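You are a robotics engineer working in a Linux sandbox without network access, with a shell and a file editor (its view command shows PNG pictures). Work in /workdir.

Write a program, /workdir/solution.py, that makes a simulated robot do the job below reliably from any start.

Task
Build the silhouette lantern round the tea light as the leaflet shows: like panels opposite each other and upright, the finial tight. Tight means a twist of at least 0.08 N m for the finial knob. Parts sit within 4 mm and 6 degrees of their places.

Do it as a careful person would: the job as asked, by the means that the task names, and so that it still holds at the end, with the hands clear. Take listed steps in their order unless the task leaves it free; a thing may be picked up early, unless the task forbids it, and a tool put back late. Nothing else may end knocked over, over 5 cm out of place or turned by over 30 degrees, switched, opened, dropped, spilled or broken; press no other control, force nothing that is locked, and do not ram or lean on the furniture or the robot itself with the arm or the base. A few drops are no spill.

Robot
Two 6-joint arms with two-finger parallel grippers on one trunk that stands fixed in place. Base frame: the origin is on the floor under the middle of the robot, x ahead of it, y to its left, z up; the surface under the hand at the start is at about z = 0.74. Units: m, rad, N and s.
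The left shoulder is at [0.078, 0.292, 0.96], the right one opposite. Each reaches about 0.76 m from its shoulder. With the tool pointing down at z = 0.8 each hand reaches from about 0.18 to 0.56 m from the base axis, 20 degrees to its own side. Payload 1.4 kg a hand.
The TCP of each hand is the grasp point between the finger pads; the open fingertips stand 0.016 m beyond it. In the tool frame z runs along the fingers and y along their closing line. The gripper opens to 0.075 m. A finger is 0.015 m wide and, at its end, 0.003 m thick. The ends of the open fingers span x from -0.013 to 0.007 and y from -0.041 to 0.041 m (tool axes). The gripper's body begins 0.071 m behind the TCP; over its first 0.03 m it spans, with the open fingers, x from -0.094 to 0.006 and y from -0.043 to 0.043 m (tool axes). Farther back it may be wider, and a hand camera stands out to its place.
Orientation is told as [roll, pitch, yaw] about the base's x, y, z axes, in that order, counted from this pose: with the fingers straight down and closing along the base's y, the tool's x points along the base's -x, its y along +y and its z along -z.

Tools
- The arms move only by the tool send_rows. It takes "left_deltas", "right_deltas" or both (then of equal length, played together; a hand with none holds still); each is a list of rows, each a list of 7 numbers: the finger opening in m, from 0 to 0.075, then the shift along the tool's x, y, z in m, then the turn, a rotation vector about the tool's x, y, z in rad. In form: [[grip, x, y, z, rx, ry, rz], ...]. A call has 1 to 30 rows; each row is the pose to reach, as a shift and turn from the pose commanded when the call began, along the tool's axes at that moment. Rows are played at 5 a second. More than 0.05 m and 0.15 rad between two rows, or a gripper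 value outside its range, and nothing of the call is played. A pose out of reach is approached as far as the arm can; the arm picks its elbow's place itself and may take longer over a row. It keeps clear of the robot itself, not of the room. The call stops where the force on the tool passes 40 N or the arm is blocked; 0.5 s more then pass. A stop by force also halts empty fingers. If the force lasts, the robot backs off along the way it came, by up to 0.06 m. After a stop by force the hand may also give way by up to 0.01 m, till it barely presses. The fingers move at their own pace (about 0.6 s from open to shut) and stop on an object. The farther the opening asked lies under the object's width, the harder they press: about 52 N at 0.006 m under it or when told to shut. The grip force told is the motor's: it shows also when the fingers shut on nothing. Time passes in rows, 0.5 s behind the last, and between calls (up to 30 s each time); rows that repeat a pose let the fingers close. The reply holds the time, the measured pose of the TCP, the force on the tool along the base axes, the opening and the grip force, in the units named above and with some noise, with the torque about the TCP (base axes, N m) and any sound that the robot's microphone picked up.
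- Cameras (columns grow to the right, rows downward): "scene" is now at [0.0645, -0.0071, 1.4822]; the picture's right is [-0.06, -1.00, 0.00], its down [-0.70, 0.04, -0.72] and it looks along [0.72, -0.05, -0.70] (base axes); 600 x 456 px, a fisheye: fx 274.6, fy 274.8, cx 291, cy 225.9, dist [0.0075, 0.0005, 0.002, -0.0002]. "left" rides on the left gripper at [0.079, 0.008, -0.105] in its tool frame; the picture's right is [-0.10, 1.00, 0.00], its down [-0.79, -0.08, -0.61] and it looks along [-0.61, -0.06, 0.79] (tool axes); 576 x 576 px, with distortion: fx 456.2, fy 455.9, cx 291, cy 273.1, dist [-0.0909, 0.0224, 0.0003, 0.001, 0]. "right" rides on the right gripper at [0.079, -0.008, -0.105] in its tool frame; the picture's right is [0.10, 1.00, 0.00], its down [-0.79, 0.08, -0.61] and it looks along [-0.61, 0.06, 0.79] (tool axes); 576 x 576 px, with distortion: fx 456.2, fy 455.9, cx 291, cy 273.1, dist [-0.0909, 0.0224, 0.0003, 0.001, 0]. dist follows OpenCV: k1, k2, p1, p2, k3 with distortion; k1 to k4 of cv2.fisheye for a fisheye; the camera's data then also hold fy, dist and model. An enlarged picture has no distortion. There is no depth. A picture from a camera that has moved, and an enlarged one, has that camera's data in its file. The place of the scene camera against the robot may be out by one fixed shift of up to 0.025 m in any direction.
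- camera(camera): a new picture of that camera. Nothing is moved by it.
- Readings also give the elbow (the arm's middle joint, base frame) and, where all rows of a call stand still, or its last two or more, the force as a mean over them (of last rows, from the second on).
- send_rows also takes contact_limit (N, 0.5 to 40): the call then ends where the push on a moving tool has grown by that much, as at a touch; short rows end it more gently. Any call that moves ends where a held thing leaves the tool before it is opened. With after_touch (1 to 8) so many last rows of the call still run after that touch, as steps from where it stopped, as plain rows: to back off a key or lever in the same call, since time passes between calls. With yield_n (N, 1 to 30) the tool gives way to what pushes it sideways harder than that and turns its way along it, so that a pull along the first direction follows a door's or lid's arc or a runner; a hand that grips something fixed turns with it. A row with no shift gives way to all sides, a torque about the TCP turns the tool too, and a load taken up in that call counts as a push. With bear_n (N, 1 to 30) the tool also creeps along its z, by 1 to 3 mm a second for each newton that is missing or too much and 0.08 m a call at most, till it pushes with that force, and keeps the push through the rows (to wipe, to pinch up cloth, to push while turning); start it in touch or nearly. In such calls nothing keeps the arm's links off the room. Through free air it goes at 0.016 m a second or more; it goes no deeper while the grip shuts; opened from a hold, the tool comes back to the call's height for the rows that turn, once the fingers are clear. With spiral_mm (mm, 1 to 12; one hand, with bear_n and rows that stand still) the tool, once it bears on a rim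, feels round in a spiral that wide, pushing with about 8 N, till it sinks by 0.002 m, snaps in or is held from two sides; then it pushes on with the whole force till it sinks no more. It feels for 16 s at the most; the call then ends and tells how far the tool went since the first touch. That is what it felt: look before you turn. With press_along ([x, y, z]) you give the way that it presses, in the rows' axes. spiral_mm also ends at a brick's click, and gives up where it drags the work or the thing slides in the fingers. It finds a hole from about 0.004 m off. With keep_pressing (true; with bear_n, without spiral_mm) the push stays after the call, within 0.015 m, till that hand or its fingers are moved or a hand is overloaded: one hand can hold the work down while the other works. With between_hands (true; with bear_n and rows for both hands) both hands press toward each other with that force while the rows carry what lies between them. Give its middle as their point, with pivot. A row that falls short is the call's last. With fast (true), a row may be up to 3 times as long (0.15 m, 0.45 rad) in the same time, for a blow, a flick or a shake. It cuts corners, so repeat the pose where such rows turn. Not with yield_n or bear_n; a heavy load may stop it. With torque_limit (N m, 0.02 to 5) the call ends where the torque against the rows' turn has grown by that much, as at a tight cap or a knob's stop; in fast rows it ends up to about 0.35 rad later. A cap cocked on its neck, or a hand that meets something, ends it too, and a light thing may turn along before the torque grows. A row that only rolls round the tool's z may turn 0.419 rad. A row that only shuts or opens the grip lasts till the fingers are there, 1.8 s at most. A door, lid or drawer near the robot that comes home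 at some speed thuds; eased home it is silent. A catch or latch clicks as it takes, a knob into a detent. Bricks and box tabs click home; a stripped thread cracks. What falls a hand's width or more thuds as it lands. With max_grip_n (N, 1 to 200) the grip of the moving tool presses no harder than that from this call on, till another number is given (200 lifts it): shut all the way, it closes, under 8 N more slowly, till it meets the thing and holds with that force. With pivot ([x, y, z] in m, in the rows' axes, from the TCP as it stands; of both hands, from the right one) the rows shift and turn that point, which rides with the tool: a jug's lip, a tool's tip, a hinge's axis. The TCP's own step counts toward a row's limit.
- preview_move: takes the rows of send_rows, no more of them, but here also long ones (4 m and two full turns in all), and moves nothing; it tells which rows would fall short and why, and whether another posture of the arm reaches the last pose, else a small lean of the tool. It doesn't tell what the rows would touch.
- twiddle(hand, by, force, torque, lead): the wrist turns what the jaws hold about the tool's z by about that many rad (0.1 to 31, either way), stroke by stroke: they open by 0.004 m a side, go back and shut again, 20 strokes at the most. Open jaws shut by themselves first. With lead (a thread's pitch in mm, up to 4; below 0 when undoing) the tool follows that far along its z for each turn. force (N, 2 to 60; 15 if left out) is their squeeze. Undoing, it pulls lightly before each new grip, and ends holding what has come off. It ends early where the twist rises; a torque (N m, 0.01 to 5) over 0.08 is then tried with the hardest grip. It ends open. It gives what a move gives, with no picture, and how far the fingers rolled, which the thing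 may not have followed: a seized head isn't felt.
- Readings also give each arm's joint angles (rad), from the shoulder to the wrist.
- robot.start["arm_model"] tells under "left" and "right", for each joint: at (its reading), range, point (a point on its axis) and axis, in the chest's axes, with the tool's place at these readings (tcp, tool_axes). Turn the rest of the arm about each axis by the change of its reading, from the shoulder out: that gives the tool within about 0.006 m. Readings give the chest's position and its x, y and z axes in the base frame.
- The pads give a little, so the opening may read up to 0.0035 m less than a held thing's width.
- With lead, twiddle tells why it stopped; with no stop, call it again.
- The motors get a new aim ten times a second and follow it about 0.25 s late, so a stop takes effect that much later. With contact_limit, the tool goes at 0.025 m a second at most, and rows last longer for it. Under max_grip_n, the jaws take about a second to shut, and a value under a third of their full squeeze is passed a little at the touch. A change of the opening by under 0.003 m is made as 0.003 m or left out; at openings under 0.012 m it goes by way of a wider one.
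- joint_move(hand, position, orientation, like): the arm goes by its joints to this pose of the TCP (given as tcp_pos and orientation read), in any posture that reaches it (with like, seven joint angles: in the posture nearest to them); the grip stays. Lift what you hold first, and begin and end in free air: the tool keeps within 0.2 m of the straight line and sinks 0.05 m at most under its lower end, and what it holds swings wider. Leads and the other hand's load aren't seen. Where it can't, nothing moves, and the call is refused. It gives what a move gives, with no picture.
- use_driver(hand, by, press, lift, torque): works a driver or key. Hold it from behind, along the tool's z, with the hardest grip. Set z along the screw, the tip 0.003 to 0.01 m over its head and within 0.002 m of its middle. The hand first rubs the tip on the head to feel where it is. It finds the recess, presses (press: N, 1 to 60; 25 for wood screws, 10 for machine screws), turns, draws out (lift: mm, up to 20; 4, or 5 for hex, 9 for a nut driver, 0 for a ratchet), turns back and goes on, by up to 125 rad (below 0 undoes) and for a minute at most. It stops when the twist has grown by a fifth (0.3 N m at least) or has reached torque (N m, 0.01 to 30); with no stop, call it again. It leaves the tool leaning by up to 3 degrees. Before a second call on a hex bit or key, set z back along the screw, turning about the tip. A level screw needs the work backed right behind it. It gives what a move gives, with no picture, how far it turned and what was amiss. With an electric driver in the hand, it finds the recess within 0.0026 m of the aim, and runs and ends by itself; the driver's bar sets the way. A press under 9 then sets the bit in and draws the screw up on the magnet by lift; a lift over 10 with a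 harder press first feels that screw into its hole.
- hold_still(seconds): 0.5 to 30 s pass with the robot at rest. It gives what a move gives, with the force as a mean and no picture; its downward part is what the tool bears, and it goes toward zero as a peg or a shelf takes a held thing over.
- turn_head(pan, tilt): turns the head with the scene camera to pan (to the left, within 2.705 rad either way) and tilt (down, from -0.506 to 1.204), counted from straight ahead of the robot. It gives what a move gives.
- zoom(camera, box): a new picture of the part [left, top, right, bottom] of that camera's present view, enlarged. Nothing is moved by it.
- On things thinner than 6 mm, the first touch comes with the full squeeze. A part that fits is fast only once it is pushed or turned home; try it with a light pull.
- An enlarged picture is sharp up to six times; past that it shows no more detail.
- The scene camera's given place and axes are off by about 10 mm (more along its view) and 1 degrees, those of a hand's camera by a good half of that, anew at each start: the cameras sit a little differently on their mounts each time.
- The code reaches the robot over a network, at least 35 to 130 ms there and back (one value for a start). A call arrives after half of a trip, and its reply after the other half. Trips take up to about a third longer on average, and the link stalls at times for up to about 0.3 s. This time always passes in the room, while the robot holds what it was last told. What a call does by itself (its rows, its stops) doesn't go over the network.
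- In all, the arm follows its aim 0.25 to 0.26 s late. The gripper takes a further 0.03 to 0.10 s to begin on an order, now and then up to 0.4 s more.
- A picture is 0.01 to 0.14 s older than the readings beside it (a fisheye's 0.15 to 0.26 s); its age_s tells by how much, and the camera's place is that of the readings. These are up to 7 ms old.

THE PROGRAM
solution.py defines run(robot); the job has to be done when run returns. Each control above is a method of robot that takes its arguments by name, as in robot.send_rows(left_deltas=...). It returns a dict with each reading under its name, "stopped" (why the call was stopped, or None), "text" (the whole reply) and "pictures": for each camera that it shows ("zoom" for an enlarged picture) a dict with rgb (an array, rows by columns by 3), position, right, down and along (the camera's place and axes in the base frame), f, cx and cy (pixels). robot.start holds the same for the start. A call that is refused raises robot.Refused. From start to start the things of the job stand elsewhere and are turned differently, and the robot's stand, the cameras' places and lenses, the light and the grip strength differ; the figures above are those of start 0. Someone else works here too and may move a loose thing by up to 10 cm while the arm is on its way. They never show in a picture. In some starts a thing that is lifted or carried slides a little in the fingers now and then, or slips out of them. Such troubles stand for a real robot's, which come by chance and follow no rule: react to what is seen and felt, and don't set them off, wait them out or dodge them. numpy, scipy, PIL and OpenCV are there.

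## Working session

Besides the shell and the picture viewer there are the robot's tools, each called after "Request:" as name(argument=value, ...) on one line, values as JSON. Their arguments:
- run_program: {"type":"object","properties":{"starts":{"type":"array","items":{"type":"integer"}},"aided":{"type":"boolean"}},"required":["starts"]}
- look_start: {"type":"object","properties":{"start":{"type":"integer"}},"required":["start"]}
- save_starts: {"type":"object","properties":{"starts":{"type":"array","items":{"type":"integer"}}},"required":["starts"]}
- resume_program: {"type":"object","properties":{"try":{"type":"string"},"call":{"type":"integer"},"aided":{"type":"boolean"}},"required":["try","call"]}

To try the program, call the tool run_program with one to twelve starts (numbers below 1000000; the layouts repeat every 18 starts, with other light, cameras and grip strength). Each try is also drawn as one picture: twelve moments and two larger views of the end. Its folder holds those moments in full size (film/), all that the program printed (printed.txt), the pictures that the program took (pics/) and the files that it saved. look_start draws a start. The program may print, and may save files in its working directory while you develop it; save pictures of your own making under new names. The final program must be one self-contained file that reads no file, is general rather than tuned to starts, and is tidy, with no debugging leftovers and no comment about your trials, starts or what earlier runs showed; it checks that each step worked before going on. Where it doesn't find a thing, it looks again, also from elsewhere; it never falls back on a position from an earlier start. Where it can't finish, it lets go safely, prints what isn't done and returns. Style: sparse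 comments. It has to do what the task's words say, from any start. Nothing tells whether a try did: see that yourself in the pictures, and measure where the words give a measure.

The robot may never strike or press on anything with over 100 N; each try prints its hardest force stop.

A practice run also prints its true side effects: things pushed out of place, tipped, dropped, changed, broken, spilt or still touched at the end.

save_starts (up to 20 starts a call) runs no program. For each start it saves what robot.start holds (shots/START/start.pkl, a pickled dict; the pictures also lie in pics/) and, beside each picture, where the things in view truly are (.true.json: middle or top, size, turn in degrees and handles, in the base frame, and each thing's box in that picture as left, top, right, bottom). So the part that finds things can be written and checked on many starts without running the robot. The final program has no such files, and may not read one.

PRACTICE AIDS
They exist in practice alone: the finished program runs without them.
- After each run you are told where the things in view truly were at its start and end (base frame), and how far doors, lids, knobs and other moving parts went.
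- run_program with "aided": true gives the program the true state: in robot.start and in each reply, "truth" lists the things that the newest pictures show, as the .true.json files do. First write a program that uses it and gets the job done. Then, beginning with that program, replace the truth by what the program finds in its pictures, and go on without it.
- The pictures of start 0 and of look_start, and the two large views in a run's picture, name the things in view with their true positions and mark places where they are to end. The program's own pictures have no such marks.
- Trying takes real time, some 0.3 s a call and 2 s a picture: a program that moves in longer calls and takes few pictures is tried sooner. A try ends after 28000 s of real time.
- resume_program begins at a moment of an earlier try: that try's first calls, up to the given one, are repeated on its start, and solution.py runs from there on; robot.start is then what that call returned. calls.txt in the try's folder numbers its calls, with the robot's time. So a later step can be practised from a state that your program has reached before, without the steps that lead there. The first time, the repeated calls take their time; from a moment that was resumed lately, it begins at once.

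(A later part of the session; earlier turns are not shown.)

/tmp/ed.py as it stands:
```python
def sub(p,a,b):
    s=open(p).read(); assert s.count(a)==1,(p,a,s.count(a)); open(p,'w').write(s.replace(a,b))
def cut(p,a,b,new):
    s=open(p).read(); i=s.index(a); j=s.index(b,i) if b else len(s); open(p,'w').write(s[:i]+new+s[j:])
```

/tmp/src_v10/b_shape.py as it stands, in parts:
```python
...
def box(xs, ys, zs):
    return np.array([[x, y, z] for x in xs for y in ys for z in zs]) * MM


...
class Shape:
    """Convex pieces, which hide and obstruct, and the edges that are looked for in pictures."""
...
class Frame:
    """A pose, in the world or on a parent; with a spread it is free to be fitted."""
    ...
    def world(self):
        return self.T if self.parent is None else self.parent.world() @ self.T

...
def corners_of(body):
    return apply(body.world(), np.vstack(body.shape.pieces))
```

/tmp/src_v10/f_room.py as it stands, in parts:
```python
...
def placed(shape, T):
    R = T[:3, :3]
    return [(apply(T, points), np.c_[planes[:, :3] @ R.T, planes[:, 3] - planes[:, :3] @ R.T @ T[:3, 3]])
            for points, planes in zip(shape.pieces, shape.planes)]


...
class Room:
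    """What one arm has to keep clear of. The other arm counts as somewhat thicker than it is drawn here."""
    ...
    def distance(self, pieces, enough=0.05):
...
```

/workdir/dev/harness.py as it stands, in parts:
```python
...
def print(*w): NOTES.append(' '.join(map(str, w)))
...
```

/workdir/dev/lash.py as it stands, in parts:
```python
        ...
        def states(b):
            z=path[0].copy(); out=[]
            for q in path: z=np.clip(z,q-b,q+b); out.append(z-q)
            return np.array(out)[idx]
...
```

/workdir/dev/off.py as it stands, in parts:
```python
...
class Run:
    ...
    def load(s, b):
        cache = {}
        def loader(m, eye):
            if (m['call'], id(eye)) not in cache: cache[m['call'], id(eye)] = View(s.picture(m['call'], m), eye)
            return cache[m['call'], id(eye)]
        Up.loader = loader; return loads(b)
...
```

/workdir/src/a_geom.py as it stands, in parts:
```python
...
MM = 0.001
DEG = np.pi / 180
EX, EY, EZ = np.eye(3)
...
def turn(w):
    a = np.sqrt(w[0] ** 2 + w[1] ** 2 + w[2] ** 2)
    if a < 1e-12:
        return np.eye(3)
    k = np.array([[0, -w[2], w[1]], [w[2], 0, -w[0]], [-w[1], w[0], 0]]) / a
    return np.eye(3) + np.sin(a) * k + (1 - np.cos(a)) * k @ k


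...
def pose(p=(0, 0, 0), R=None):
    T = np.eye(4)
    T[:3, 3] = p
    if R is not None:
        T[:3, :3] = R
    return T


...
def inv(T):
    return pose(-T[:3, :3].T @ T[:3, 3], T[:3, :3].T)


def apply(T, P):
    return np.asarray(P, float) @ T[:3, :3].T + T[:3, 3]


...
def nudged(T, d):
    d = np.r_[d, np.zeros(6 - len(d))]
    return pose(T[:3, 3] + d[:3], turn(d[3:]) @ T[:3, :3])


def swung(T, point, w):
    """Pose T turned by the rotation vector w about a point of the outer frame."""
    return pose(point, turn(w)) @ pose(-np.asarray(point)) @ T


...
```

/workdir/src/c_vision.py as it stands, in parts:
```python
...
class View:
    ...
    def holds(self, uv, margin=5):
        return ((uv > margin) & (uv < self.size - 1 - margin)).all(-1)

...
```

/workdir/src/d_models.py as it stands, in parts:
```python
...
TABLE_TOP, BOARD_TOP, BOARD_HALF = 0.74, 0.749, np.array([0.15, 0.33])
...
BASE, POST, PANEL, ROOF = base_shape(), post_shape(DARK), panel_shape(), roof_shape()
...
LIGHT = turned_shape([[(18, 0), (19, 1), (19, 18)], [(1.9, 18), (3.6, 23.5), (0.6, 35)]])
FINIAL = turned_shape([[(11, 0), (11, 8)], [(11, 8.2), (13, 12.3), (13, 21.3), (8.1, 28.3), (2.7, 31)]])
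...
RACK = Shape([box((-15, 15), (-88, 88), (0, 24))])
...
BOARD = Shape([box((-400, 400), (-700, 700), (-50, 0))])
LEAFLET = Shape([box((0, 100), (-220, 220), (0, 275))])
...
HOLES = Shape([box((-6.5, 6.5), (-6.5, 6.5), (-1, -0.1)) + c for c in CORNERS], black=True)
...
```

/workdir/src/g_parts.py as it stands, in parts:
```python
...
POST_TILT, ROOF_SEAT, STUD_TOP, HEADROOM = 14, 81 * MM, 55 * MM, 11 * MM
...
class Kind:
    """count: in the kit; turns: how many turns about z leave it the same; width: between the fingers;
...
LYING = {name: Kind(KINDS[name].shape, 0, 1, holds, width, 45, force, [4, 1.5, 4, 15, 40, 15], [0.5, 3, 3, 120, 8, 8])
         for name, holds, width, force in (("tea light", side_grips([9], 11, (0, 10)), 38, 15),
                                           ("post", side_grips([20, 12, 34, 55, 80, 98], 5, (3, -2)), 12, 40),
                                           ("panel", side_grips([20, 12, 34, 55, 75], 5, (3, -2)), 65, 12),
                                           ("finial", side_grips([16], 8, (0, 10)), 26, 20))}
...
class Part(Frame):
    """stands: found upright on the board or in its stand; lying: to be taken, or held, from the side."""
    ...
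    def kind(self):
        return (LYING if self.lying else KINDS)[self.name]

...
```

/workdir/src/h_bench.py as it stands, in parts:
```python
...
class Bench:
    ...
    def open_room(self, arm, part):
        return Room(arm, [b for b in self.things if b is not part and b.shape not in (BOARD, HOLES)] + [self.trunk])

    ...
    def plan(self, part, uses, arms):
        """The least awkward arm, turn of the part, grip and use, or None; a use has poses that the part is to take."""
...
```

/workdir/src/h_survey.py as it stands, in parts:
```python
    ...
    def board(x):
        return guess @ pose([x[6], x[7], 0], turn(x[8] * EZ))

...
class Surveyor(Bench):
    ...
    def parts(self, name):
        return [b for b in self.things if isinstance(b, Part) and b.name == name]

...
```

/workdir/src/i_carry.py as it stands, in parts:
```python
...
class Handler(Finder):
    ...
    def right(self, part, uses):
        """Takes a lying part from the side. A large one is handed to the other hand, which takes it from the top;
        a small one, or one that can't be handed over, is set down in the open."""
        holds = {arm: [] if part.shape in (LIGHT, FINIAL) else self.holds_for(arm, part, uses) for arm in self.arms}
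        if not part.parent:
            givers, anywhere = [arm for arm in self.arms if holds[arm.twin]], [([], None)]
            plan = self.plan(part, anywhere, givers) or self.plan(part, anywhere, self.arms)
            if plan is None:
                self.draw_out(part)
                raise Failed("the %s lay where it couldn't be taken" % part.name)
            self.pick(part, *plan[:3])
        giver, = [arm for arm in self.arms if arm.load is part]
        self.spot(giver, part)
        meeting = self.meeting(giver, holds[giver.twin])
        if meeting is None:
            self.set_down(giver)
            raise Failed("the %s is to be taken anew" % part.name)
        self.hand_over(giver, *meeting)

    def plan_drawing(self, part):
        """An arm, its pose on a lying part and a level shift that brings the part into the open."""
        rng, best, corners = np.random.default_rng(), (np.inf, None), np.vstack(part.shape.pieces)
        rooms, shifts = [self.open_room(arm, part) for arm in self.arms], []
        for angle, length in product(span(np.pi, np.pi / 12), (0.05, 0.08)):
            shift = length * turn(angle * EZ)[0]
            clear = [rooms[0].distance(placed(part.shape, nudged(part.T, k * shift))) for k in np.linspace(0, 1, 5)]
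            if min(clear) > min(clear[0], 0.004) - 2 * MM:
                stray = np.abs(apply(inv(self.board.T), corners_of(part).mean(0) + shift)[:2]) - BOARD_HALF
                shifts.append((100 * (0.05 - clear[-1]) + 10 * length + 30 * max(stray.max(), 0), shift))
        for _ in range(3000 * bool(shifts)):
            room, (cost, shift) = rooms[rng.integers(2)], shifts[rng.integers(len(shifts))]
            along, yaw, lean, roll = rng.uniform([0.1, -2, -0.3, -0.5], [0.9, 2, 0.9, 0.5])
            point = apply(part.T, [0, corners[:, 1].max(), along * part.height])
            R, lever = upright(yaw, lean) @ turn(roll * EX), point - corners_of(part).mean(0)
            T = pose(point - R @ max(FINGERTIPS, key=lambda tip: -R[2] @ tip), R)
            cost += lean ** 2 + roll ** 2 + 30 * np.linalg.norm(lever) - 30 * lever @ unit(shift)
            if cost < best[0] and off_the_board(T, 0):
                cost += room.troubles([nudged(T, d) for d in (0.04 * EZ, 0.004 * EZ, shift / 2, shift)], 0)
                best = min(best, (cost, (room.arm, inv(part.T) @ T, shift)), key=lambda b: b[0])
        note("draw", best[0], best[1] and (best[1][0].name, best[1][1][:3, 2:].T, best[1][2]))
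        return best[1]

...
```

View /tmp/a.png

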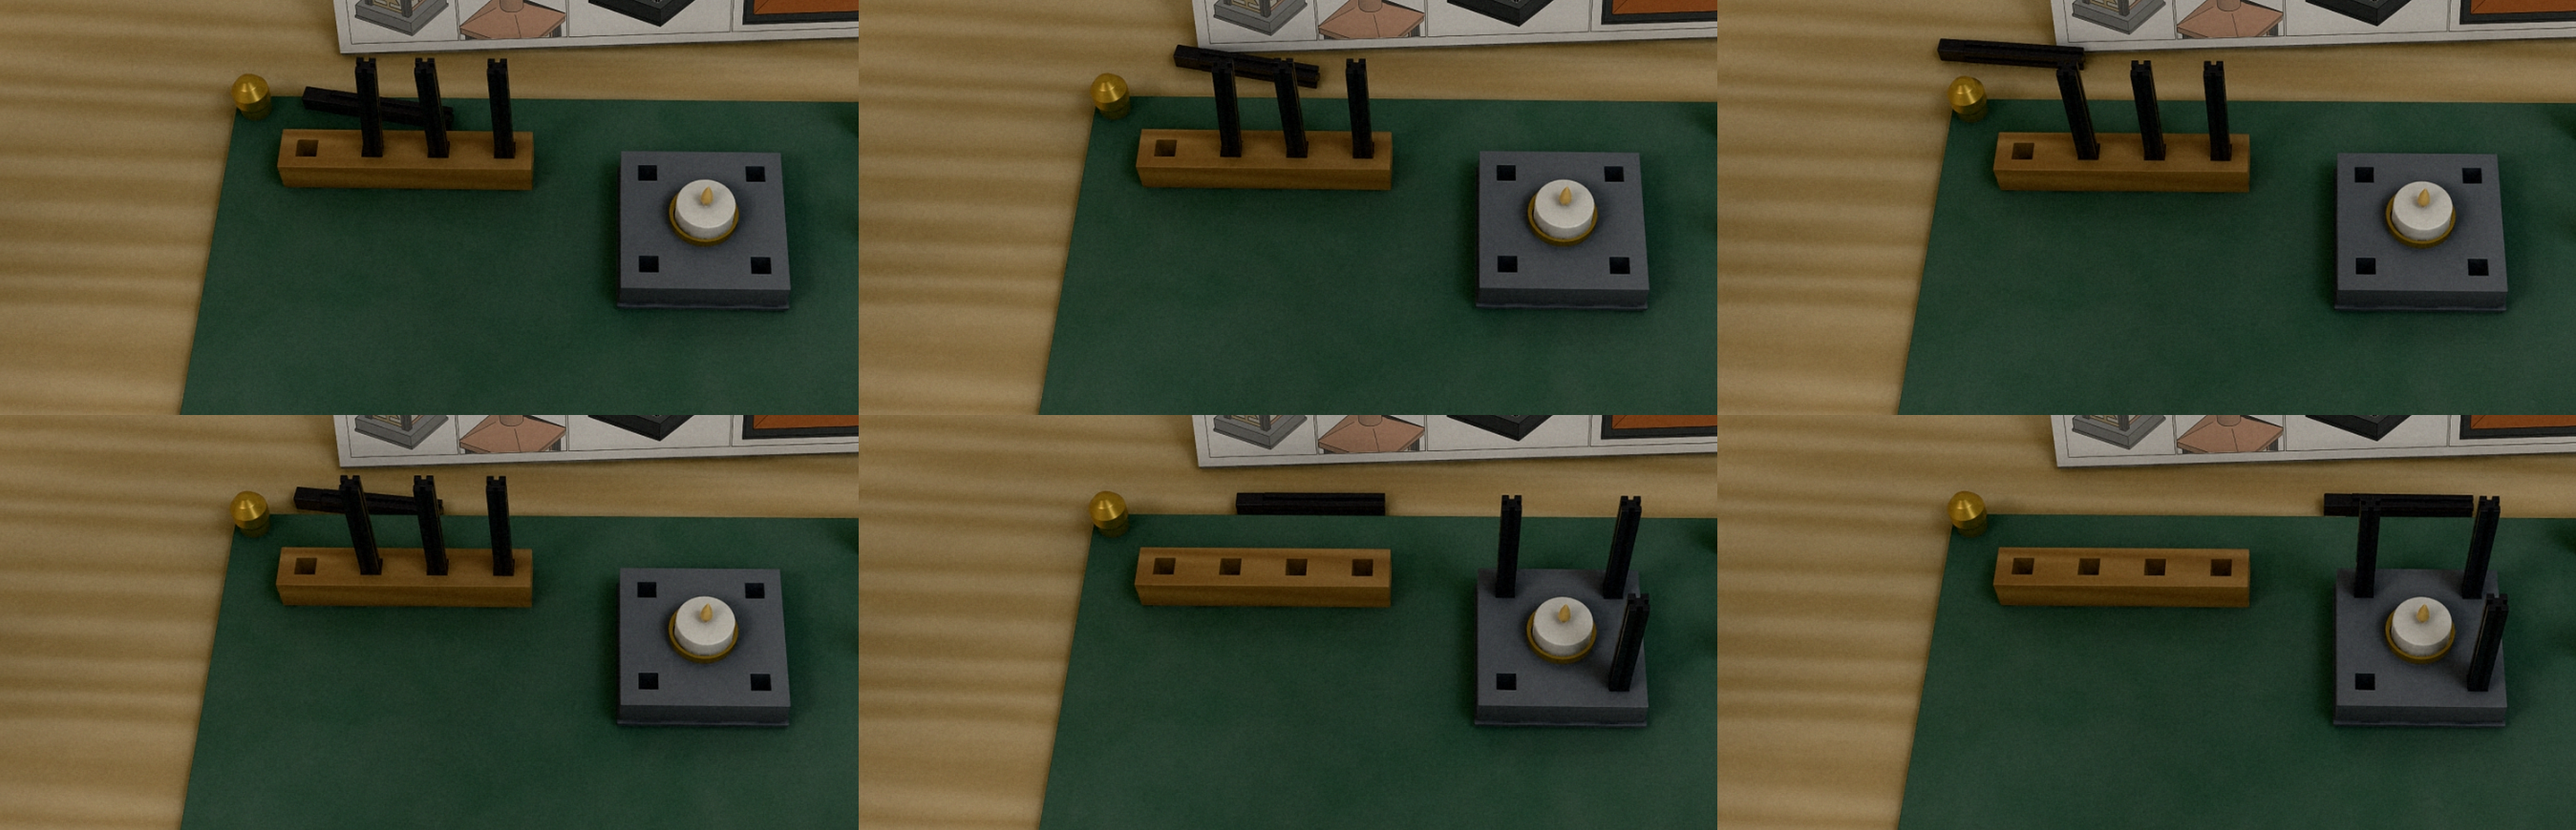

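```bash
cd /workdir && sed -n 1,125p src/g_parts.py; grep -n "def plan\b" -B22 -A32 src/h_bench.py src/h_tumble.py | cut -d- -f3- | cut -c1-130
```

```text
# ---------------------------------------------------------------- parts, grips and the poses of each fitting

LEANS = (0, 10, 20, 30, 40, 50, -10, -20)
POST_TILT, ROOF_SEAT, STUD_TOP, HEADROOM = 14, 81 * MM, 55 * MM, 11 * MM


def grips(heights, leans=LEANS, shifts=(0,), yaws=(0,)):
    """Costs and poses of the hand on an upright part, the lowest corner of the fingertips at one of these heights."""
    return [((lean / 35) ** 2 + 0.02 * abs(x) + 0.06 * (z - heights[0]),
             pose(R=turn(yaw * DEG * EZ)) @ pose(np.array([x, 0, z + 7 * abs(np.sin(lean * DEG))]) * MM,
                                                 upright(0, lean * DEG)) @ pose([0.001, 0, -0.016]))
            for z in heights for lean in leans for x in shifts for yaw in yaws]


def side_grips(places, depth, bias):
    """The same on a part that lies with its y up, at these places along its z and so far below it. bias is
    the cost of the tool's x and z pointing towards the part's top."""
    frames = [(0.03 * abs(z - places[0]), pose(z * MM * EZ, np.c_[EZ, EX, EY])) for z in places]
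    return [(first + cost + np.linalg.norm(bias) + (F @ grip)[2, [0, 2]] @ bias, F @ grip)
            for first, F in frames for cost, grip in grips([-depth], (0, 15, 30, 45, -15, -25), yaws=(0, 180))]


def rim_grips():
    """The same on the roof's rim, one finger flat on its slope and the other inside its skirt."""
    axes = turn(-126 * DEG * EX) @ turn(np.pi * EZ)
    return [(0.02 * abs(x) + cost, pose(np.array([x, 46.3, 4.5]) * MM, axes) @ grip)
            for x in (0, 22, -22) for cost, grip in grips([-10], (0, 15, 30, 45, -15, -30), yaws=(0, 180))]


class Rest:
    """A way to stand on the board: its pose there, the turn after which it looks the same, a step of that turn,
    and how far the pose is in doubt (mm, mrad)."""

    def __init__(self, T, period, step, spread, stand=None):
        self.T, self.period, self.step, self.spread = T, period * DEG, step * DEG, np.array(spread, float)
        self.stand = stand


RESTS = {
    BASE: [Rest(pose(BASE_HEIGHT * EZ), 90, 2.5, [5, 5, 0.1, 0.1, 0.1, 50])],
    POST: [Rest(pose(), 90, 15, [3, 3, 0.1, 5, 5, 200], Shape([box((-15, 15), (-15, 15), (0, 24))]))],
    PANEL: [Rest(pose(R=turn(a * DEG * EX)), 180, 3, [3, 3, 0.1, 40, 0.1, 60], HOLDER) for a in (5, -5)],
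    ROOF: [Rest(pose(), 90, 3, [5, 5, 0.1, 0.1, 0.1, 50])],
    LIGHT: [Rest(pose(), 0, 1, [5, 5, 0.1, 0.1, 0.1, 0.1]),
            Rest(pose(-2 * MM * EZ, turn(25 * DEG * EY)), 360, 15, [5, 5, 0.1, 50, 50, 0.1])],
    FINIAL: [Rest(pose(), 0, 1, [5, 5, 0.1, 0.1, 0.1, 0.1])],
}


# The play of the posts in their sockets and of the roof on them, and the finial's way down the stud.
SWAYS = {POST: grid([0], [0], [0], span(0.036, 0.004), span(0.036, 0.004), [0]),
         ROOF: grid(span(0.006, 0.001), span(0.006, 0.001), [0], [0], [0], span(0.105, 0.015)),
         FINIAL: grid([0], [0], np.linspace(-7.2, -1, 32) * MM, [0], [0], [0])}
# Ways to slide between the fingers: a little, or far.
SLIPS = [grid(span(0.009, 0.0015), [0], span(0.024, 0.0015), [0], span(0.15, 0.025), [0]),
         grid(span(0.02, 0.002), [0], span(0.034, 0.002) - 0.012, [0], span(0.51, 0.03), [0])]
STRAYS = grid(span(0.021, 0.001), span(0.021, 0.001), [0], [0], [0], [0])


class Kind:
    """count: in the kit; turns: how many turns about z leave it the same; width: between the fingers;
    rise: the lift that frees it; force: of the grip; slack and play: how far its pose is in doubt where it stands
    and in the hand; stand: how deep it sits in its stand."""

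    def __init__(self, shape, count, turns, holds, width, rise, force, slack, play, stand=0):
        self.count, self.stand = count, stand * MM
        self.shape, self.holds, self.width, self.rise, self.force = shape, holds, width * MM, rise * MM, force
        self.turns = [pose(R=turn(2 * np.pi * k / turns * EZ)) for k in range(turns)]
        self.slack, self.play = np.array(slack, float), np.array(play, float)
        self.wide, self.free = min(self.width + 18 * MM, OPEN), min(self.width + 11 * MM, OPEN)


KINDS = {
    "tea light": Kind(LIGHT, 1, 24, grips([8]), 38, 45, 15, [4, 4, 0.7, 5, 5, 0.1], [3, 2, 3, 20, 40, 0.1]),
    "post": Kind(POST, 4, 4, grips([62, 70, 78]), 12, 40, 55, [4, 4, 0.5, 8, 8, 2], [3, 0.7, 3, 8, 30, 0.2], 24),
    "panel": Kind(PANEL, 4, 2, grips([55, 64], (0, 10, 20, 25, 30, 35, 40, 45), range(-14, 15, 7)), 2.4, 34, 45,
                  [3, 3, 0.3, 20, 2, 10], [3, 0.7, 3, 6, 30, 6], 14),
    "roof": Kind(ROOF, 1, 4, grips([33], yaws=range(0, 90, 15)), 28, 45, 45,
                 [4, 4, 1, 5, 5, 30], [3, 3, 3, 30, 30, 30]),
    "finial": Kind(FINIAL, 1, 24, grips([10]), 26, 45, 20, [4, 4, 0.7, 5, 5, 0.1], [3, 2, 3, 15, 40, 0.1]),
}
LYING = {name: Kind(KINDS[name].shape, 0, 1, holds, width, 45, force, [4, 1.5, 4, 15, 40, 15], [0.5, 3, 3, 120, 8, 8])
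         for name, holds, width, force in (("tea light", side_grips([9], 11, (0, 10)), 38, 15),
                                           ("post", side_grips([20, 12, 34, 55, 80, 98], 5, (3, -2)), 12, 40),
                                           ("panel", side_grips([20, 12, 34, 55, 75], 5, (3, -2)), 65, 12),
                                           ("finial", side_grips([16], 8, (0, 10)), 26, 20))}
LYING["roof"] = Kind(ROOF, 0, 4, rim_grips(), 11, 45, 45, [4, 4, 4, 20, 20, 20], [2, 3, 3, 60, 20, 20])


class Part(Frame):
    """stands: found upright on the board or in its stand; lying: to be taken, or held, from the side."""

    def __init__(self, name, T, stands=True, doubtful=False):
        super().__init__(T, shape=KINDS[name].shape)
        self.name, self.stands, self.doubtful = name, stands, doubtful
        self.figure, self.seat, self.fitted, self.lying = None, None, False, False

    @property
    def kind(self):
        return (LYING if self.lying else KINDS)[self.name]

    @property
    def edges(self):
        """The upper face of a lying post can be as bright as the board."""
        return (LYING_POST if self.shape is POST and abs(self.world()[2, 2]) < 0.6 else self.shape).edges

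    @property
    def height(self):
        return np.vstack(self.shape.pieces)[:, 2].max()

    def headroom(self, T, up=EZ):
        """The lift that takes the fingertips of a hand at this pose clear over the part."""
        tips = apply(T, FINGERTIPS)
        return max((corners_of(self) @ up).max() + HEADROOM - (tips @ up).min(), self.kind.rise)


def post_pose(socket, way, slack, height, tilt=POST_TILT):
    """A post leaning towards a corner of its socket, with its low corner slack short of it at a height (mm)."""
    corner = 5.7 * MM * way
    lean = turn(np.cross(EZ, unit(way)) * tilt * DEG)
    return socket @ pose(corner + (height * EZ - slack * way) * MM, lean) @ pose(-corner)


            axes = pose(R=watcher.eye.world()[:3, :3])
            hand.T = seek([watcher], held, bodies, axes @ shifts @ inv(axes) @ held.world())[0] @ inv(held.T)
            self.measure(views, {**free, hand: [3, 3, 3, 6, 6, 6]}, 0.003, [self.base])
            return True

        score, first = state()
        best = score + 0.015, first
        for guess, ways, wanted in ((slid, SLIPS[0], True), (strayed, STRAYS, hits < 0.6 * count),
                                    (slid, SLIPS[1], held.support < 0.6)):
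            restore(first)
            if wanted and guess(ways):
                note("slid?", guess.__name__, score, state()[0], gap(first[list(free).index(hand)][1], hand.T)[:3] * 1000, twist_o
                best = max(best, state(), key=lambda s: s[0])
        restore(best[1])

    def open_room(self, arm, part):
        return Room(arm, [b for b in self.things if b is not part and b.shape not in (BOARD, HOLES)] + [self.trunk])

    def best_use(self, room, part, grip, uses):
        costs = [(room.troubles([P @ grip for P in use[0]], part.kind.free), use) for use in uses]
        return min(costs, key=lambda t: t[0])

src/h_bench.py:257:    def plan(self, part, uses, arms):
        """The least awkward arm, turn of the part, grip and use, or None; a use has poses that the part is to take."""
        best, kind = (np.inf, None), part.kind
        for arm in arms:
            room = self.open_room(arm, part)
            for first, grip in sorted(kind.holds, key=lambda g: g[0]):
                if first >= best[0]:
                    break
                take = put = np.inf, None
                for R in kind.turns:
                    T = part.T @ R @ grip
                    reach = np.linalg.norm(T[:3, 3] - arm.points[1])
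                    if reach < 0.66 and abs(T[2, 1]) < 0.7 and off_the_board(T, kind.wide):
                        poses = [nudged(T, h * EZ) for h in np.linspace(0.006 * part.lying, part.headroom(T), 3)]
                        tried = sum(a is arm and np.linalg.norm(gap(P, T) * LEVER) < 0.03 for a, P in self.picks)
                        cost = 3 * reach + 20 * T[2, 1] ** 2 + tried + room.troubles(poses, kind.wide)
                        take = min(take, (cost, R), key=lambda t: t[0])
                if first + take[0] < best[0]:
                    put = self.best_use(room, part, grip, uses)
                if first + take[0] + put[0] < best[0]:
                    best = first + take[0] + put[0], (arm, take[1], grip, put[1])
        return best[1]
```

```bash
cd /workdir && cat > dev/t28.py <<'E'
from dev.off import *
import dev.off as o, multiprocessing as mp
r=Run('049_start136'); job=r.load(r.states['1'][1]); job.things=[b for b in job.things if b.shape in (BOARD,)]; job.picks=[]
def one(a):
    x,y=a; ok=[]
    for yaw in range(0,180,15):
        p=Part('post',np.eye(4),False); p.lying=True
        p.T=pose([x,y,BOARD_TOP+.006],turn(yaw*DEG*EZ)@turn(90*DEG*EX))@pose(-.054*EZ)
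        ok.append(job.plan(p,[([],None)],job.arms) is not None)
    return '%.2f %.2f '%a+''.join('#' if k else '.' for k in ok)
if __name__=='__main__':
    with mp.Pool(2) as P:
        for s in P.imap(one,[(x,y) for x in (.45,.5,.55,.6) for y in (0,.12,.28)]): print(s)
E
OMP_NUM_THREADS=1 PYTHONPATH=/workdir timeout 560 python3 dev/t28.py; grep -n "def swung" -A6 src/*.py; grep -n "FINGERTIPS =" -B1 -A2 src/*.py; grep -n "def gripper_shape" -A16 src/*.py | cut -d- -f3-; grep -n "lying" src/h_*.py src/e_arm.py| cut -c1-170
```

```text
0.45 0.00 ############
0.45 0.12 ############
0.45 0.28 ############
0.50 0.00 ############
0.50 0.12 ############
0.50 0.28 ############
0.55 0.00 ############
0.55 0.12 ############
0.55 0.28 ############
0.60 0.00 ############
0.60 0.12 ###########.
0.60 0.28 ############
src/a_geom.py:75:def swung(T, point, w):
src/a_geom.py-76-    """Pose T turned by the rotation vector w about a point of the outer frame."""
src/a_geom.py-77-    return pose(point, turn(w)) @ pose(-np.asarray(point)) @ T
src/a_geom.py-78-
src/a_geom.py-79-
src/a_geom.py-80-def between(A, B, n):
src/a_geom.py-81-    return [nudged(A, gap(A, B) * k / n) for k in range(1, n + 1)]
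src/d_models.py-98-FINIAL = turned_shape([[(11, 0), (11, 8)], [(11, 8.2), (13, 12.3), (13, 21.3), (8.1, 28.3), (2.7, 31)]])
src/d_models.py:99:FINGERTIPS = box((-9, 5), (0,), (15.5,))
src/d_models.py-100-PLINTH = Shape([box((-58, 58), (-58, 58), (-27, 1))])
src/d_models.py-101-RACK = Shape([box((-15, 15), (-88, 88), (0, 24))])
src/d_models.py:84:def gripper_shape(opening):
    y = opening / 2 - 0.6
    pieces = [box((-94, 7), (-47, 47), (-101, -71)), box((-84, -14), (-30, 30), (-205, -101)),
              box((-14, 80), (-12, 12), (-135, -123)), box((79, 111), (-22, 22), (-145, -112))]
    for side in (1, -1):
        levels = [box(xs, (side * y, side * (y + t)), zs) for xs, t, zs in (
            ((-10, 6), 4, (16,)), ((-34, 7), 8, (-14.6,)), ((-62, 8), 20, (-42,)), ((-94, 8), 28, (-54, -72)))]
        pieces += [np.vstack(pair) for pair in zip(levels, levels[1:])]
    return Shape(pieces, black=True)


BASE, POST, PANEL, ROOF = base_shape(), post_shape(DARK), panel_shape(), roof_shape()
LYING_POST = post_shape(GREENER)
LIGHT = turned_shape([[(18, 0), (19, 1), (19, 18)], [(1.9, 18), (3.6, 23.5), (0.6, 35)]])
FINIAL = turned_shape([[(11, 0), (11, 8)], [(11, 8.2), (13, 12.3), (13, 21.3), (8.1, 28.3), (2.7, 31)]])
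FINGERTIPS = box((-9, 5), (0,), (15.5,))
PLINTH = Shape([box((-58, 58), (-58, 58), (-27, 1))])
src/h_bench.py:270:                        poses = [nudged(T, h * EZ) for h in np.linspace(0.006 * part.lying, part.headroom(T), 3)]
src/h_tumble.py:102:    part.lying = part.T[2, 2] < (0.2 if part.shape is ROOF else 0.7)
src/h_tumble.py:103:    if part.lying and part.shape is not ROOF:
```

```bash
cd /workdir && cat > dev/t29.py <<'E'
from dev.off import *
import dev.off as o, multiprocessing as mp
np.set_printoptions(precision=2,suppress=True)
r=Run('049_start136')
def case(i,cp):
    job=r.load(r.states[cp][1]); job.picks=[]
    views,bodies,reach,k=r.load(r.fits[i-2]); q=k['pairs'][0][1]
    p=Part('post',q.world(),False); R=p.T[:3,:3]; up=max([R[:,0],-R[:,0],R[:,1],-R[:,1]],key=lambda v:v[2])
    p.T[:3,:3]=np.c_[np.cross(up,R[:,2]),up,R[:,2]]; p.lying=True
    job.things=[b for b in job.things if not (isinstance(b,Part) and b.name=='post' and not b.stands and not b.fitted)]
    return job,p
CASES=[(52,'r109'),(90,'r209'),(355,'r1026'),(438,'r1425')]
def one(c):
    job,p=case(*c); all_=job.things; s='%s mid %s axis %s posts %d: '%(c,corners_of(p).mean(0),p.T[:3,2],len(job.parts('post')))
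    for name,drop in (('all',()),('-leaflet',(LEAFLET,)),('-posts',(POST,)),('-rack',(POST,RACK)),('-finial',(FINIAL,)),('none',(LEAFLET,POST,RACK,FINIAL,BASE,LIGHT))):
        job.things=[b for b in all_ if b.shape not in drop]; pl=job.plan(p,[([],None)],job.arms)
        s+=' %s:%s'%(name,pl and (pl[0].name,(p.T@pl[2])[:3,2]))
    job.things=all_; T=p.T; s+='\n    turned: '
    for a in (-45,-30,-15,15,30,45):
        p.T=swung(T,corners_of(p).mean(0),a*DEG*EZ); s+=' %d:%s'%(a,job.plan(p,[([],None)],job.arms) is not None); p.T=T
    return s
if __name__=='__main__':
    with mp.Pool(2) as P:
        for s in P.imap(one,CASES): print(s)
E
OMP_NUM_THREADS=1 PYTHONPATH=/workdir timeout 560 python3 dev/t29.py 2>&1 | tail -12
```

```text
(52, 'r109') mid [0.59 0.17 0.76] axis [-0.43 -0.83  0.35] posts 4:  all:None -leaflet:None -posts:None -rack:None -finial:None none:None
    turned:  -45:False -30:False -15:False 15:False 30:False 45:False
(90, 'r209') mid [0.63 0.12 0.76] axis [ 0.16  0.98 -0.05] posts 2:  all:None -leaflet:None -posts:None -rack:None -finial:None none:None
    turned:  -45:False -30:False -15:False 15:False 30:False 45:True
(355, 'r1026') mid [0.62 0.11 0.75] axis [-0.03 -1.    0.03] posts 3:  all:('left', array([ 0.17, -0.53, -0.83])) -leaflet:('left', array([ 0.17, -0.53, -0.83])) -posts:('left', array([ 0.17, -0.53, -0.83])) -rack:('left', array([ 0.17, -0.53, -0.83])) -finial:('left', array([ 0.17, -0.53, -0.83])) none:('left', array([ 0.17, -0.53, -0.83]))
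    turned:  -45:True -30:True -15:True 15:True 30:True 45:True
(438, 'r1425') mid [ 0.61 -0.06  0.75] axis [-0.03 -1.    0.  ] posts 3:  all:None -leaflet:None -posts:None -rack:None -finial:None none:None
    turned:  -45:True -30:False -15:False 15:False 30:False 45:False
```

```bash
cd /workdir && sed -n 88,135p src/h_tumble.py; sed -i "s/^CASES=.*/CASES=[(58,'r109'),(57,'r109'),(65,'r159'),(97,'r260')]/" dev/t29.py && OMP_NUM_THREADS=1 PYTHONPATH=/workdir timeout 560 python3 dev/t29.py 2>&1 | tail -12 | sed 's/array//g' | cut -c1-330
```

```text
            signs.append(np.abs(change - np.median(change)).mean() / np.median(tones))
    return min(signs, default=0.045)


def settle(views, part, bodies):
    """Decides what a part's outline leaves open: which end is its top, its figure, and its turn about its axis."""
    if part.shape in (POST, PANEL):
        ends, signs = [part.T, part.T @ pose(part.height * EZ, turn(np.pi * EY))], []
        for part.T in ends:
            signs.append(figure_of(views, part, bodies) if part.shape is PANEL
                         else (tenon_sign(views, part, bodies), None))
        note("ends", signs)
        best = max((0, 1), key=lambda k: ends[k][2, 2] if abs(part.T[2, 2]) > 0.95 else signs[k][0])
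        part.T, part.figure = ends[best], signs[best][1]
    part.lying = part.T[2, 2] < (0.2 if part.shape is ROOF else 0.7)
    if part.lying and part.shape is not ROOF:
        up = part.T[2, :2] * [part.shape is not PANEL, 1]
        part.T = part.T @ pose(R=turn(np.arctan2(-up[0], up[1]) * EZ))


class Finder(Surveyor):
    def two_views(self, part):
        """Close pictures of a part from two sides."""
        point, views, ways = corners_of(part).mean(0), [], []
        points = point + (corners_of(part) - point)[::1 + len(corners_of(part)) // 16] * 1.2 + 3 * MM * EZ
        places = [(self.unseen(arm, q, points, part), unit(point - apply(arm.tool(q), arm.eye.T[:3, 3])), arm, q)
                  for arm in self.arms for q in self.lookouts(arm, point, (0.23, 0.36))]
        for _ in range(min(5, len(places))):
            places.sort(key=lambda p: p[0] + abs(p[1][2] + 0.85) + 3 * sum(max(0, p[1] @ way - 0.75) for way in ways))
            _, way, arm, q = places.pop(0)
            with suppress(Failed):
                if not arm.load:
                    arm.set_grip(OPEN)
                self.go(arm, arm.tool(q))
                views.append(arm.view(point + box((-60, 60), (-60, 60), (-10, 20)), 0.015))
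                self.locate(arm, views[-1], self.base, 0.005)
                views[-1].eye = Frame(arm.eye.world())
                ways.append(way)
            if len(views) == 2:
                break
        return views

    def examine(self, part, known, again=True):
        """Finds how a part stands or lies; says whether it shows well. What shows only fairly is looked at again."""
        views, guess, found = self.two_views(part), part.T, []
        if len(views) < 2:
            return False
        tumbled = tumble(views, part.shape, known, corners_of(part).mean(0, keepdims=True), guess)[0]
(58, 'r109') mid [0.61 0.15 0.76] axis [-0.96 -0.16  0.22] posts 4:  all:('left', ([ 0.5 ,  0.29, -0.82])) -leaflet:('left', ([ 0.5 ,  0.29, -0.82])) -posts:('left', ([ 0.5 ,  0.29, -0.82])) -rack:('left', ([ 0.5 ,  0.29, -0.82])) -finial:('left', ([ 0.5 ,  0.29, -0.82])) none:('left', ([ 0.5 ,  0.29, -0.82]))
    turned:  -45:False -30:False -15:True 15:False 30:False 45:False
(57, 'r109') mid [ 0.48 -0.08  0.81] axis [-0.  0.  1.] posts 4:  all:None -leaflet:None -posts:None -rack:None -finial:None none:None
    turned:  -45:False -30:False -15:False 15:False 30:False 45:False
(65, 'r159') mid [0.61 0.15 0.76] axis [-0.95 -0.19  0.25] posts 2:  all:None -leaflet:None -posts:('left', ([ 0.47,  0.32, -0.82])) -rack:('left', ([ 0.47,  0.32, -0.82])) -finial:None none:('left', ([ 0.47,  0.32, -0.82]))
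    turned:  -45:False -30:False -15:True 15:False 30:False 45:False
(97, 'r260') mid [0.64 0.23 0.76] axis [-0.35 -0.89  0.3 ] posts 3:  all:('left', ([ 0.21, -0.12, -0.97])) -leaflet:('left', ([ 0.21, -0.12, -0.97])) -posts:('left', ([ 0.21, -0.12, -0.97])) -rack:('left', ([ 0.21, -0.12, -0.97])) -finial:('left', ([ 0.21, -0.12, -0.97])) none:('left', ([ 0.21, -0.12, -0.97]))
    turned:  -45:True -30:True -15:True 15:True 30:True 45:True
```

```bash
cd /workdir && cat > dev/t29.py <<'E'
from dev.off import *
import dev.off as o, multiprocessing as mp
np.set_printoptions(precision=2,suppress=True)
r=Run('049_start136')
def one(a):
    x,y,z=a; job=r.load(r.states['r109'][1]); job.picks=[]
    all_=[b for b in job.things if not (isinstance(b,Part) and (b.parent or b.name=='post' and b.T[1,3]>.18))]; s='%.3f %.2f '%(x,y)
    for drop in ((),(POST,)):
        job.things=[b for b in all_ if b.shape not in drop]; s+=' '
        for yaw in range(45,136,15):
            p=Part('post',np.eye(4),False); p.lying=True
            p.T=pose([x,y,z+.006],turn((yaw-90)*DEG*EZ)@turn(90*DEG*EX))@pose(-.054*EZ)
            s+='x' if job.open_room(job.arms[0],p).distance(placed(p.shape,p.T))<0 else '#' if job.plan(p,[([],None)],job.arms) else '.'
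    return s
if __name__=='__main__':
    with mp.Pool(2) as P:
        for s in P.imap(one,[(x,y,z) for x,z in ((.562,BOARD_TOP),(.58,BOARD_TOP),(.595,BOARD_TOP),(.62,TABLE_TOP)) for y in (.08,.15,.3)]): print(s)
E
OMP_NUM_THREADS=1 PYTHONPATH=/workdir timeout 560 python3 dev/t29.py 2>&1 | tail -12
```

```text
0.562 0.08  xxxxxxx xxxxxxx
0.562 0.15  xxxxxxx xxxxxxx
0.562 0.30  ####### #######
0.580 0.08  xx...xx xx..#xx
0.580 0.15  xx...xx xx..#xx
0.580 0.30  ####### #######
0.595 0.08  x.....x x..###x
0.595 0.15  x..#..x x#.###x
0.595 0.30  ###x### ###x###
0.620 0.08  x.#.##x x.#.##x
0.620 0.15  x...##x x...##x
0.620 0.30  ###.### ###.###
```

```bash
cd /workdir && grep -n "\.turns" src/*.py | cut -c1-140; python3 - <<'E'
from dev.ed import *
sub('src/g_parts.py','''LYING["roof"] = Kind(''','''for kind in (LYING["tea light"], LYING["post"], LYING["finial"]):
    kind.turns += [pose(R=turn(roll * DEG * EZ)) for roll in (12, -12)]  # these roll into slightly tilted jaws
LYING["roof"] = Kind(''')
E
OMP_NUM_THREADS=1 PYTHONPATH=/workdir timeout 560 python3 dev/t29.py 2>&1 | tail -12
```

```text
src/g_parts.py:70:        self.turns = [pose(R=turn(2 * np.pi * k / turns * EZ)) for k in range(turns)]
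src/g_parts.py:133:    return [([base @ R, nudged(base @ R, 0.04 * EZ)], base @ R) for R in KINDS["tea light"].turns]
src/g_parts.py:153:    poses = [top @ R for R in KINDS["finial"].turns]
src/h_bench.py:266:                for R in kind.turns:
src/i_carry.py:169:            for (cost, grip), R in product(holds, kind.turns):
0.562 0.08  xxxxxxx xxxxxxx
0.562 0.15  xxxxxxx xxxxxxx
0.562 0.30  ####### #######
0.580 0.08  xx...xx xx#.#xx
0.580 0.15  xx#..xx xx#.#xx
0.580 0.30  ####### #######
0.595 0.08  x.....x x#####x
0.595 0.15  x#####x x#####x
0.595 0.30  ###x### ###x###
0.620 0.08  x.####x x.####x
0.620 0.15  x.####x x#####x
0.620 0.30  ####### #######
```

```bash
cd /workdir && python3 - <<'E'
from dev.ed import *
sub('src/h_bench.py','''    def open_room(self, arm, part):
        return Room(arm, [b for b in self.things if b is not part and b.shape not in (BOARD, HOLES)] + [self.trunk])
''','''    def beside_board(self, part):
        return (np.abs(apply(inv(self.board.T), corners_of(part).mean(0))[:2]) > BOARD_HALF).any()

    def open_room(self, arm, part):
        """What is in the way of working on a part; the board is so only for a part that lies beside it."""
        harmless = (HOLES,) if part.lying and not part.parent and self.beside_board(part) else (HOLES, BOARD)
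        return Room(arm, [b for b in self.things if b is not part and b.shape not in harmless] + [self.trunk])
''')
cut('src/i_carry.py','''    def plan_drawing(self, part):''','''        for _ in range(3000 * bool(shifts)):''','''    def ways_out(self, part):
        """Level shifts that a lying part is free to make, and their costs: least where it can be taken afterwards."""
        start, room, beside, shifts = part.T, self.open_room(self.arms[0], part), self.beside_board(part), []
        for angle, length in product(np.arange(16) * np.pi / 8, (0.025, 0.05, 0.08)):
            shift = length * turn(angle * EZ)[0]
            clear = [room.distance(placed(part.shape, nudged(start, k * shift))) for k in np.linspace(0, 1, 5)]
            if min(clear) > min(clear[0], 0.004) - 2 * MM:
                part.T = nudged(start, shift)
                stuck, falls = self.plan(part, ANYWHERE, self.arms) is None, self.beside_board(part) and not beside
                shifts.append((100 * (0.05 - clear[-1]) + 10 * length + 6 * stuck + 4 * falls, shift))
        part.T = start
        return shifts

    def plan_drawing(self, part):
        """An arm, its pose on a lying part and a level shift that brings the part into the open."""
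        rng, best, corners = np.random.default_rng(), (np.inf, None), np.vstack(part.shape.pieces)
        rooms, shifts = [self.open_room(arm, part) for arm in self.arms], self.ways_out(part)
''')
sub('src/i_carry.py','''            givers, anywhere = [arm for arm in self.arms if holds[arm.twin]], [([], None)]
            plan = self.plan(part, anywhere, givers) or self.plan(part, anywhere, self.arms)
''','''            givers = [arm for arm in self.arms if holds[arm.twin]]
            plan = self.plan(part, ANYWHERE, givers) or self.plan(part, ANYWHERE, self.arms)
''')
sub('src/g_parts.py','''POST_TILT, ROOF_SEAT,''','''ANYWHERE = [([], None)]
POST_TILT, ROOF_SEAT,''')
E
cat dev/ed.py; grep -n "def plan_drawing" -A8 src/i_carry.py | cut -c1-150; grep -n "ANY\b" src/[a-e]*.py | head -3
cat > dev/t30.py <<'E'
from dev.off import *
import dev.off as o, multiprocessing as mp, time
np.set_printoptions(precision=2,suppress=True)
r=Run('049_start136')
def one(a):
    x,y,z,yaw,drop=a; job=r.load(r.states['r109'][1]); job.picks=[]
    job.things=[b for b in job.things if not (isinstance(b,Part) and (b.parent or b.name=='post' and (drop or b.T[1,3]>.18)))]
    p=Part('post',np.eye(4),False); p.lying=True; job.things.append(p)
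    p.T=pose([x,y,z+.006],turn((yaw-90)*DEG*EZ)@turn(90*DEG*EX))@pose(-.054*EZ)
    t=time.time(); s='%s pick %s'%(a,job.plan(p,ANYWHERE,job.arms) is not None); out=[]; o.note=lambda *w:out.append(w)
    pl=job.plan_drawing(p); s+=' draw %.1f %s'%(out[-1][1],pl and (pl[0].name,pl[2]*1000))
    if pl: p.T=nudged(p.T,pl[2]); s+=' then %s'%(job.plan(p,ANYWHERE,job.arms) is not None)
    return s+' %.0fs'%(time.time()-t)
if __name__=='__main__':
    with mp.Pool(2) as P:
        for s in P.imap(one,[(x,y,z,yaw,d) for x,y,z,yaw in ((.58,.153,.749,80),(.58,.153,.749,100),(.612,.11,.74,90),(.612,0,.74,90),(.57,.12,.749,90)) for d in (0,1)]): print(s)
E
OMP_NUM_THREADS=1 PYTHONPATH=/workdir timeout 560 python3 dev/t30.py 2>&1 | tail -12
```

```text
def sub(p,a,b):
    s=open(p).read(); assert s.count(a)==1,(p,a,s.count(a)); open(p,'w').write(s.replace(a,b))
def cut(p,a,b,new):
    s=open(p).read(); i=s.index(a); j=s.index(b,i) if b else len(s); open(p,'w').write(s[:i]+new+s[j:])
122:    def plan_drawing(self, part):
123-        """An arm, its pose on a lying part and a level shift that brings the part into the open."""
124-        rng, best, corners = np.random.default_rng(), (np.inf, None), np.vstack(part.shape.pieces)
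125-        rooms, shifts = [self.open_room(arm, part) for arm in self.arms], self.ways_out(part)
126-        for _ in range(3000 * bool(shifts)):
127-            room, (cost, shift) = rooms[rng.integers(2)], shifts[rng.integers(len(shifts))]
128-            along, yaw, lean, roll = rng.uniform([0.1, -2, -0.3, -0.5], [0.9, 2, 0.9, 0.5])
129-            point = apply(part.T, [0, corners[:, 1].max(), along * part.height])
130-            R, lever = upright(yaw, lean) @ turn(roll * EX), point - corners_of(part).mean(0)
src/b_shape.py:7:ANY = np.zeros(3)
src/b_shape.py:10:def edge(a, b, face, out, behind=ANY, tint=ANY, step=3 * MM):
src/b_shape.py:19:def outline(points, tint=ANY, folds=None, step=3 * MM):
(0.58, 0.153, 0.749, 80, 0) pick False draw 4.0 ('left', array([23.1 , -9.57,  0.  ])) then True 20s
(0.58, 0.153, 0.749, 80, 1) pick False draw 3.1 ('left', array([ 19.13, -46.19,   0.  ])) then True 17s
(0.58, 0.153, 0.749, 100, 0) pick False draw 4.8 ('left', array([ 17.68, -17.68,   0.  ])) then True 19s
(0.58, 0.153, 0.749, 100, 1) pick True draw 3.2 ('left', array([ 17.68, -17.68,   0.  ])) then True 14s
(0.612, 0.11, 0.74, 90, 0) pick False draw 20.4 ('left', array([  9.57, -23.1 ,   0.  ])) then False 66s
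(0.612, 0.11, 0.74, 90, 1) pick False draw 11.7 ('left', array([-17.68,  17.68,   0.  ])) then True 55s
(0.612, 0, 0.74, 90, 0) pick False draw 12.1 ('right', array([ -9.57, -23.1 ,   0.  ])) then True 65s
(0.612, 0, 0.74, 90, 1) pick False draw 12.2 ('left', array([-17.68,  17.68,   0.  ])) then True 53s
(0.57, 0.12, 0.749, 90, 0) pick False draw inf None 40s
(0.57, 0.12, 0.749, 90, 1) pick False draw 4.1 ('left', array([ 35.36, -35.36,   0.  ])) then True 28s
```

```bash
cd /workdir && grep -n "BOARD_HALF =\|^BOARD =\|BOARD_HALF," src/[a-e]*.py | cut -c1-160; sed -i 's/for x,y,z,yaw in ((.58.*)) for d/for x,y,z,yaw in ((.62,.11,.74,90),(.62,0,.74,90),(.635,.17,.74,80),(.64,.23,.74,85)) for d/' dev/t30.py; OMP_NUM_THREADS=1 PYTHONPATH=/workdir timeout 560 python3 dev/t30.py 2>&1 | tail -12
```

```text
src/d_models.py:8:TABLE_TOP, BOARD_TOP, BOARD_HALF = 0.74, 0.749, np.array([0.15, 0.33])
src/d_models.py:103:BOARD = Shape([box((-400, 400), (-700, 700), (-50, 0))])
(0.62, 0.11, 0.74, 90, 0) pick False draw 16.3 ('left', array([-17.68,  17.68,   0.  ])) then True 55s
(0.62, 0.11, 0.74, 90, 1) pick False draw 11.9 ('left', array([-17.68,  17.68,   0.  ])) then True 42s
(0.62, 0, 0.74, 90, 0) pick False draw 15.2 ('right', array([-30.61, -73.91,   0.  ])) then True 70s
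(0.62, 0, 0.74, 90, 1) pick False draw 12.3 ('left', array([-23.1 ,   9.57,   0.  ])) then True 52s
(0.635, 0.17, 0.74, 80, 0) pick False draw 17.9 ('left', array([-17.68, -17.68,   0.  ])) then False 55s
(0.635, 0.17, 0.74, 80, 1) pick False draw 14.9 ('left', array([-46.19, -19.13,   0.  ])) then True 55s
(0.64, 0.23, 0.74, 85, 0) pick False draw 17.9 ('left', array([-0., 50.,  0.])) then False 63s
(0.64, 0.23, 0.74, 85, 1) pick False draw 12.8 ('left', array([-50.,  -0.,   0.])) then True 54s
```

```bash
cd /workdir && python3 - <<'E'
from dev.ed import *
sub('src/h_bench.py','''        """What is in the way of working on a part; the board is so only for a part that lies beside it."""
        harmless = (HOLES,) if part.lying and not part.parent and self.beside_board(part) else (HOLES, BOARD)
        return Room(arm, [b for b in self.things if b is not part and b.shape not in harmless] + [self.trunk])
''','''        bodies = [b for b in self.things if b is not part and b.shape not in (BOARD, HOLES)] + [self.trunk]
        if part.lying and not part.parent and self.beside_board(part):
            bodies.append(Frame(self.board.T, shape=BOARD_STEP))
        return Room(arm, bodies)
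''')
sub('src/d_models.py','''BOARD = Shape([box((-400, 400), (-700, 700), (-50, 0))])
''','''BOARD = Shape([box((-400, 400), (-700, 700), (-50, 0))])
BOARD_STEP = Shape([box((-150, 150), (-330, 330), (-50, 0))])
''')
E
sed -i 's/for x,y,z,yaw in ((.62.*)) for d/for x,y,z,yaw in ((.58,.153,.749,80),(.58,.153,.749,100),(.6,.11,.74,90),(.6,0,.74,90),(.615,.11,.74,90),(.635,.17,.74,80)) for d/' dev/t30.py; OMP_NUM_THREADS=1 PYTHONPATH=/workdir timeout 560 python3 dev/t30.py 2>&1 | tail -12
```

```text
(0.58, 0.153, 0.749, 80, 0) pick False draw 4.2 ('left', array([23.1 , -9.57,  0.  ])) then True 21s
(0.58, 0.153, 0.749, 80, 1) pick False draw 3.0 ('left', array([ 17.68, -17.68,   0.  ])) then True 16s
(0.58, 0.153, 0.749, 100, 0) pick False draw 5.0 ('left', array([23.1 , -9.57,  0.  ])) then True 20s
(0.58, 0.153, 0.749, 100, 1) pick True draw 3.3 ('left', array([ 19.13, -46.19,   0.  ])) then True 14s
(0.6, 0.11, 0.74, 90, 0) pick True draw 6.9 ('left', array([-0., 50.,  0.])) then True 42s
(0.6, 0.11, 0.74, 90, 1) pick True draw 1.9 ('left', array([  0., -25.,   0.])) then True 36s
(0.6, 0, 0.74, 90, 0) pick True draw 1.2 ('right', array([  0., -80.,   0.])) then True 55s
(0.6, 0, 0.74, 90, 1) pick True draw 1.2 ('right', array([  0., -80.,   0.])) then True 43s
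(0.615, 0.11, 0.74, 90, 0) pick False draw 7.5 ('left', array([19.13, 46.19,  0.  ])) then True 28s
(0.615, 0.11, 0.74, 90, 1) pick False draw 4.9 ('left', array([19.13, 46.19,  0.  ])) then True 25s
(0.635, 0.17, 0.74, 80, 0) pick True draw 4.4 ('left', array([-0., 50.,  0.])) then True 12s
(0.635, 0.17, 0.74, 80, 1) pick True draw 4.3 ('left', array([-0., 25.,  0.])) then True 11s
```

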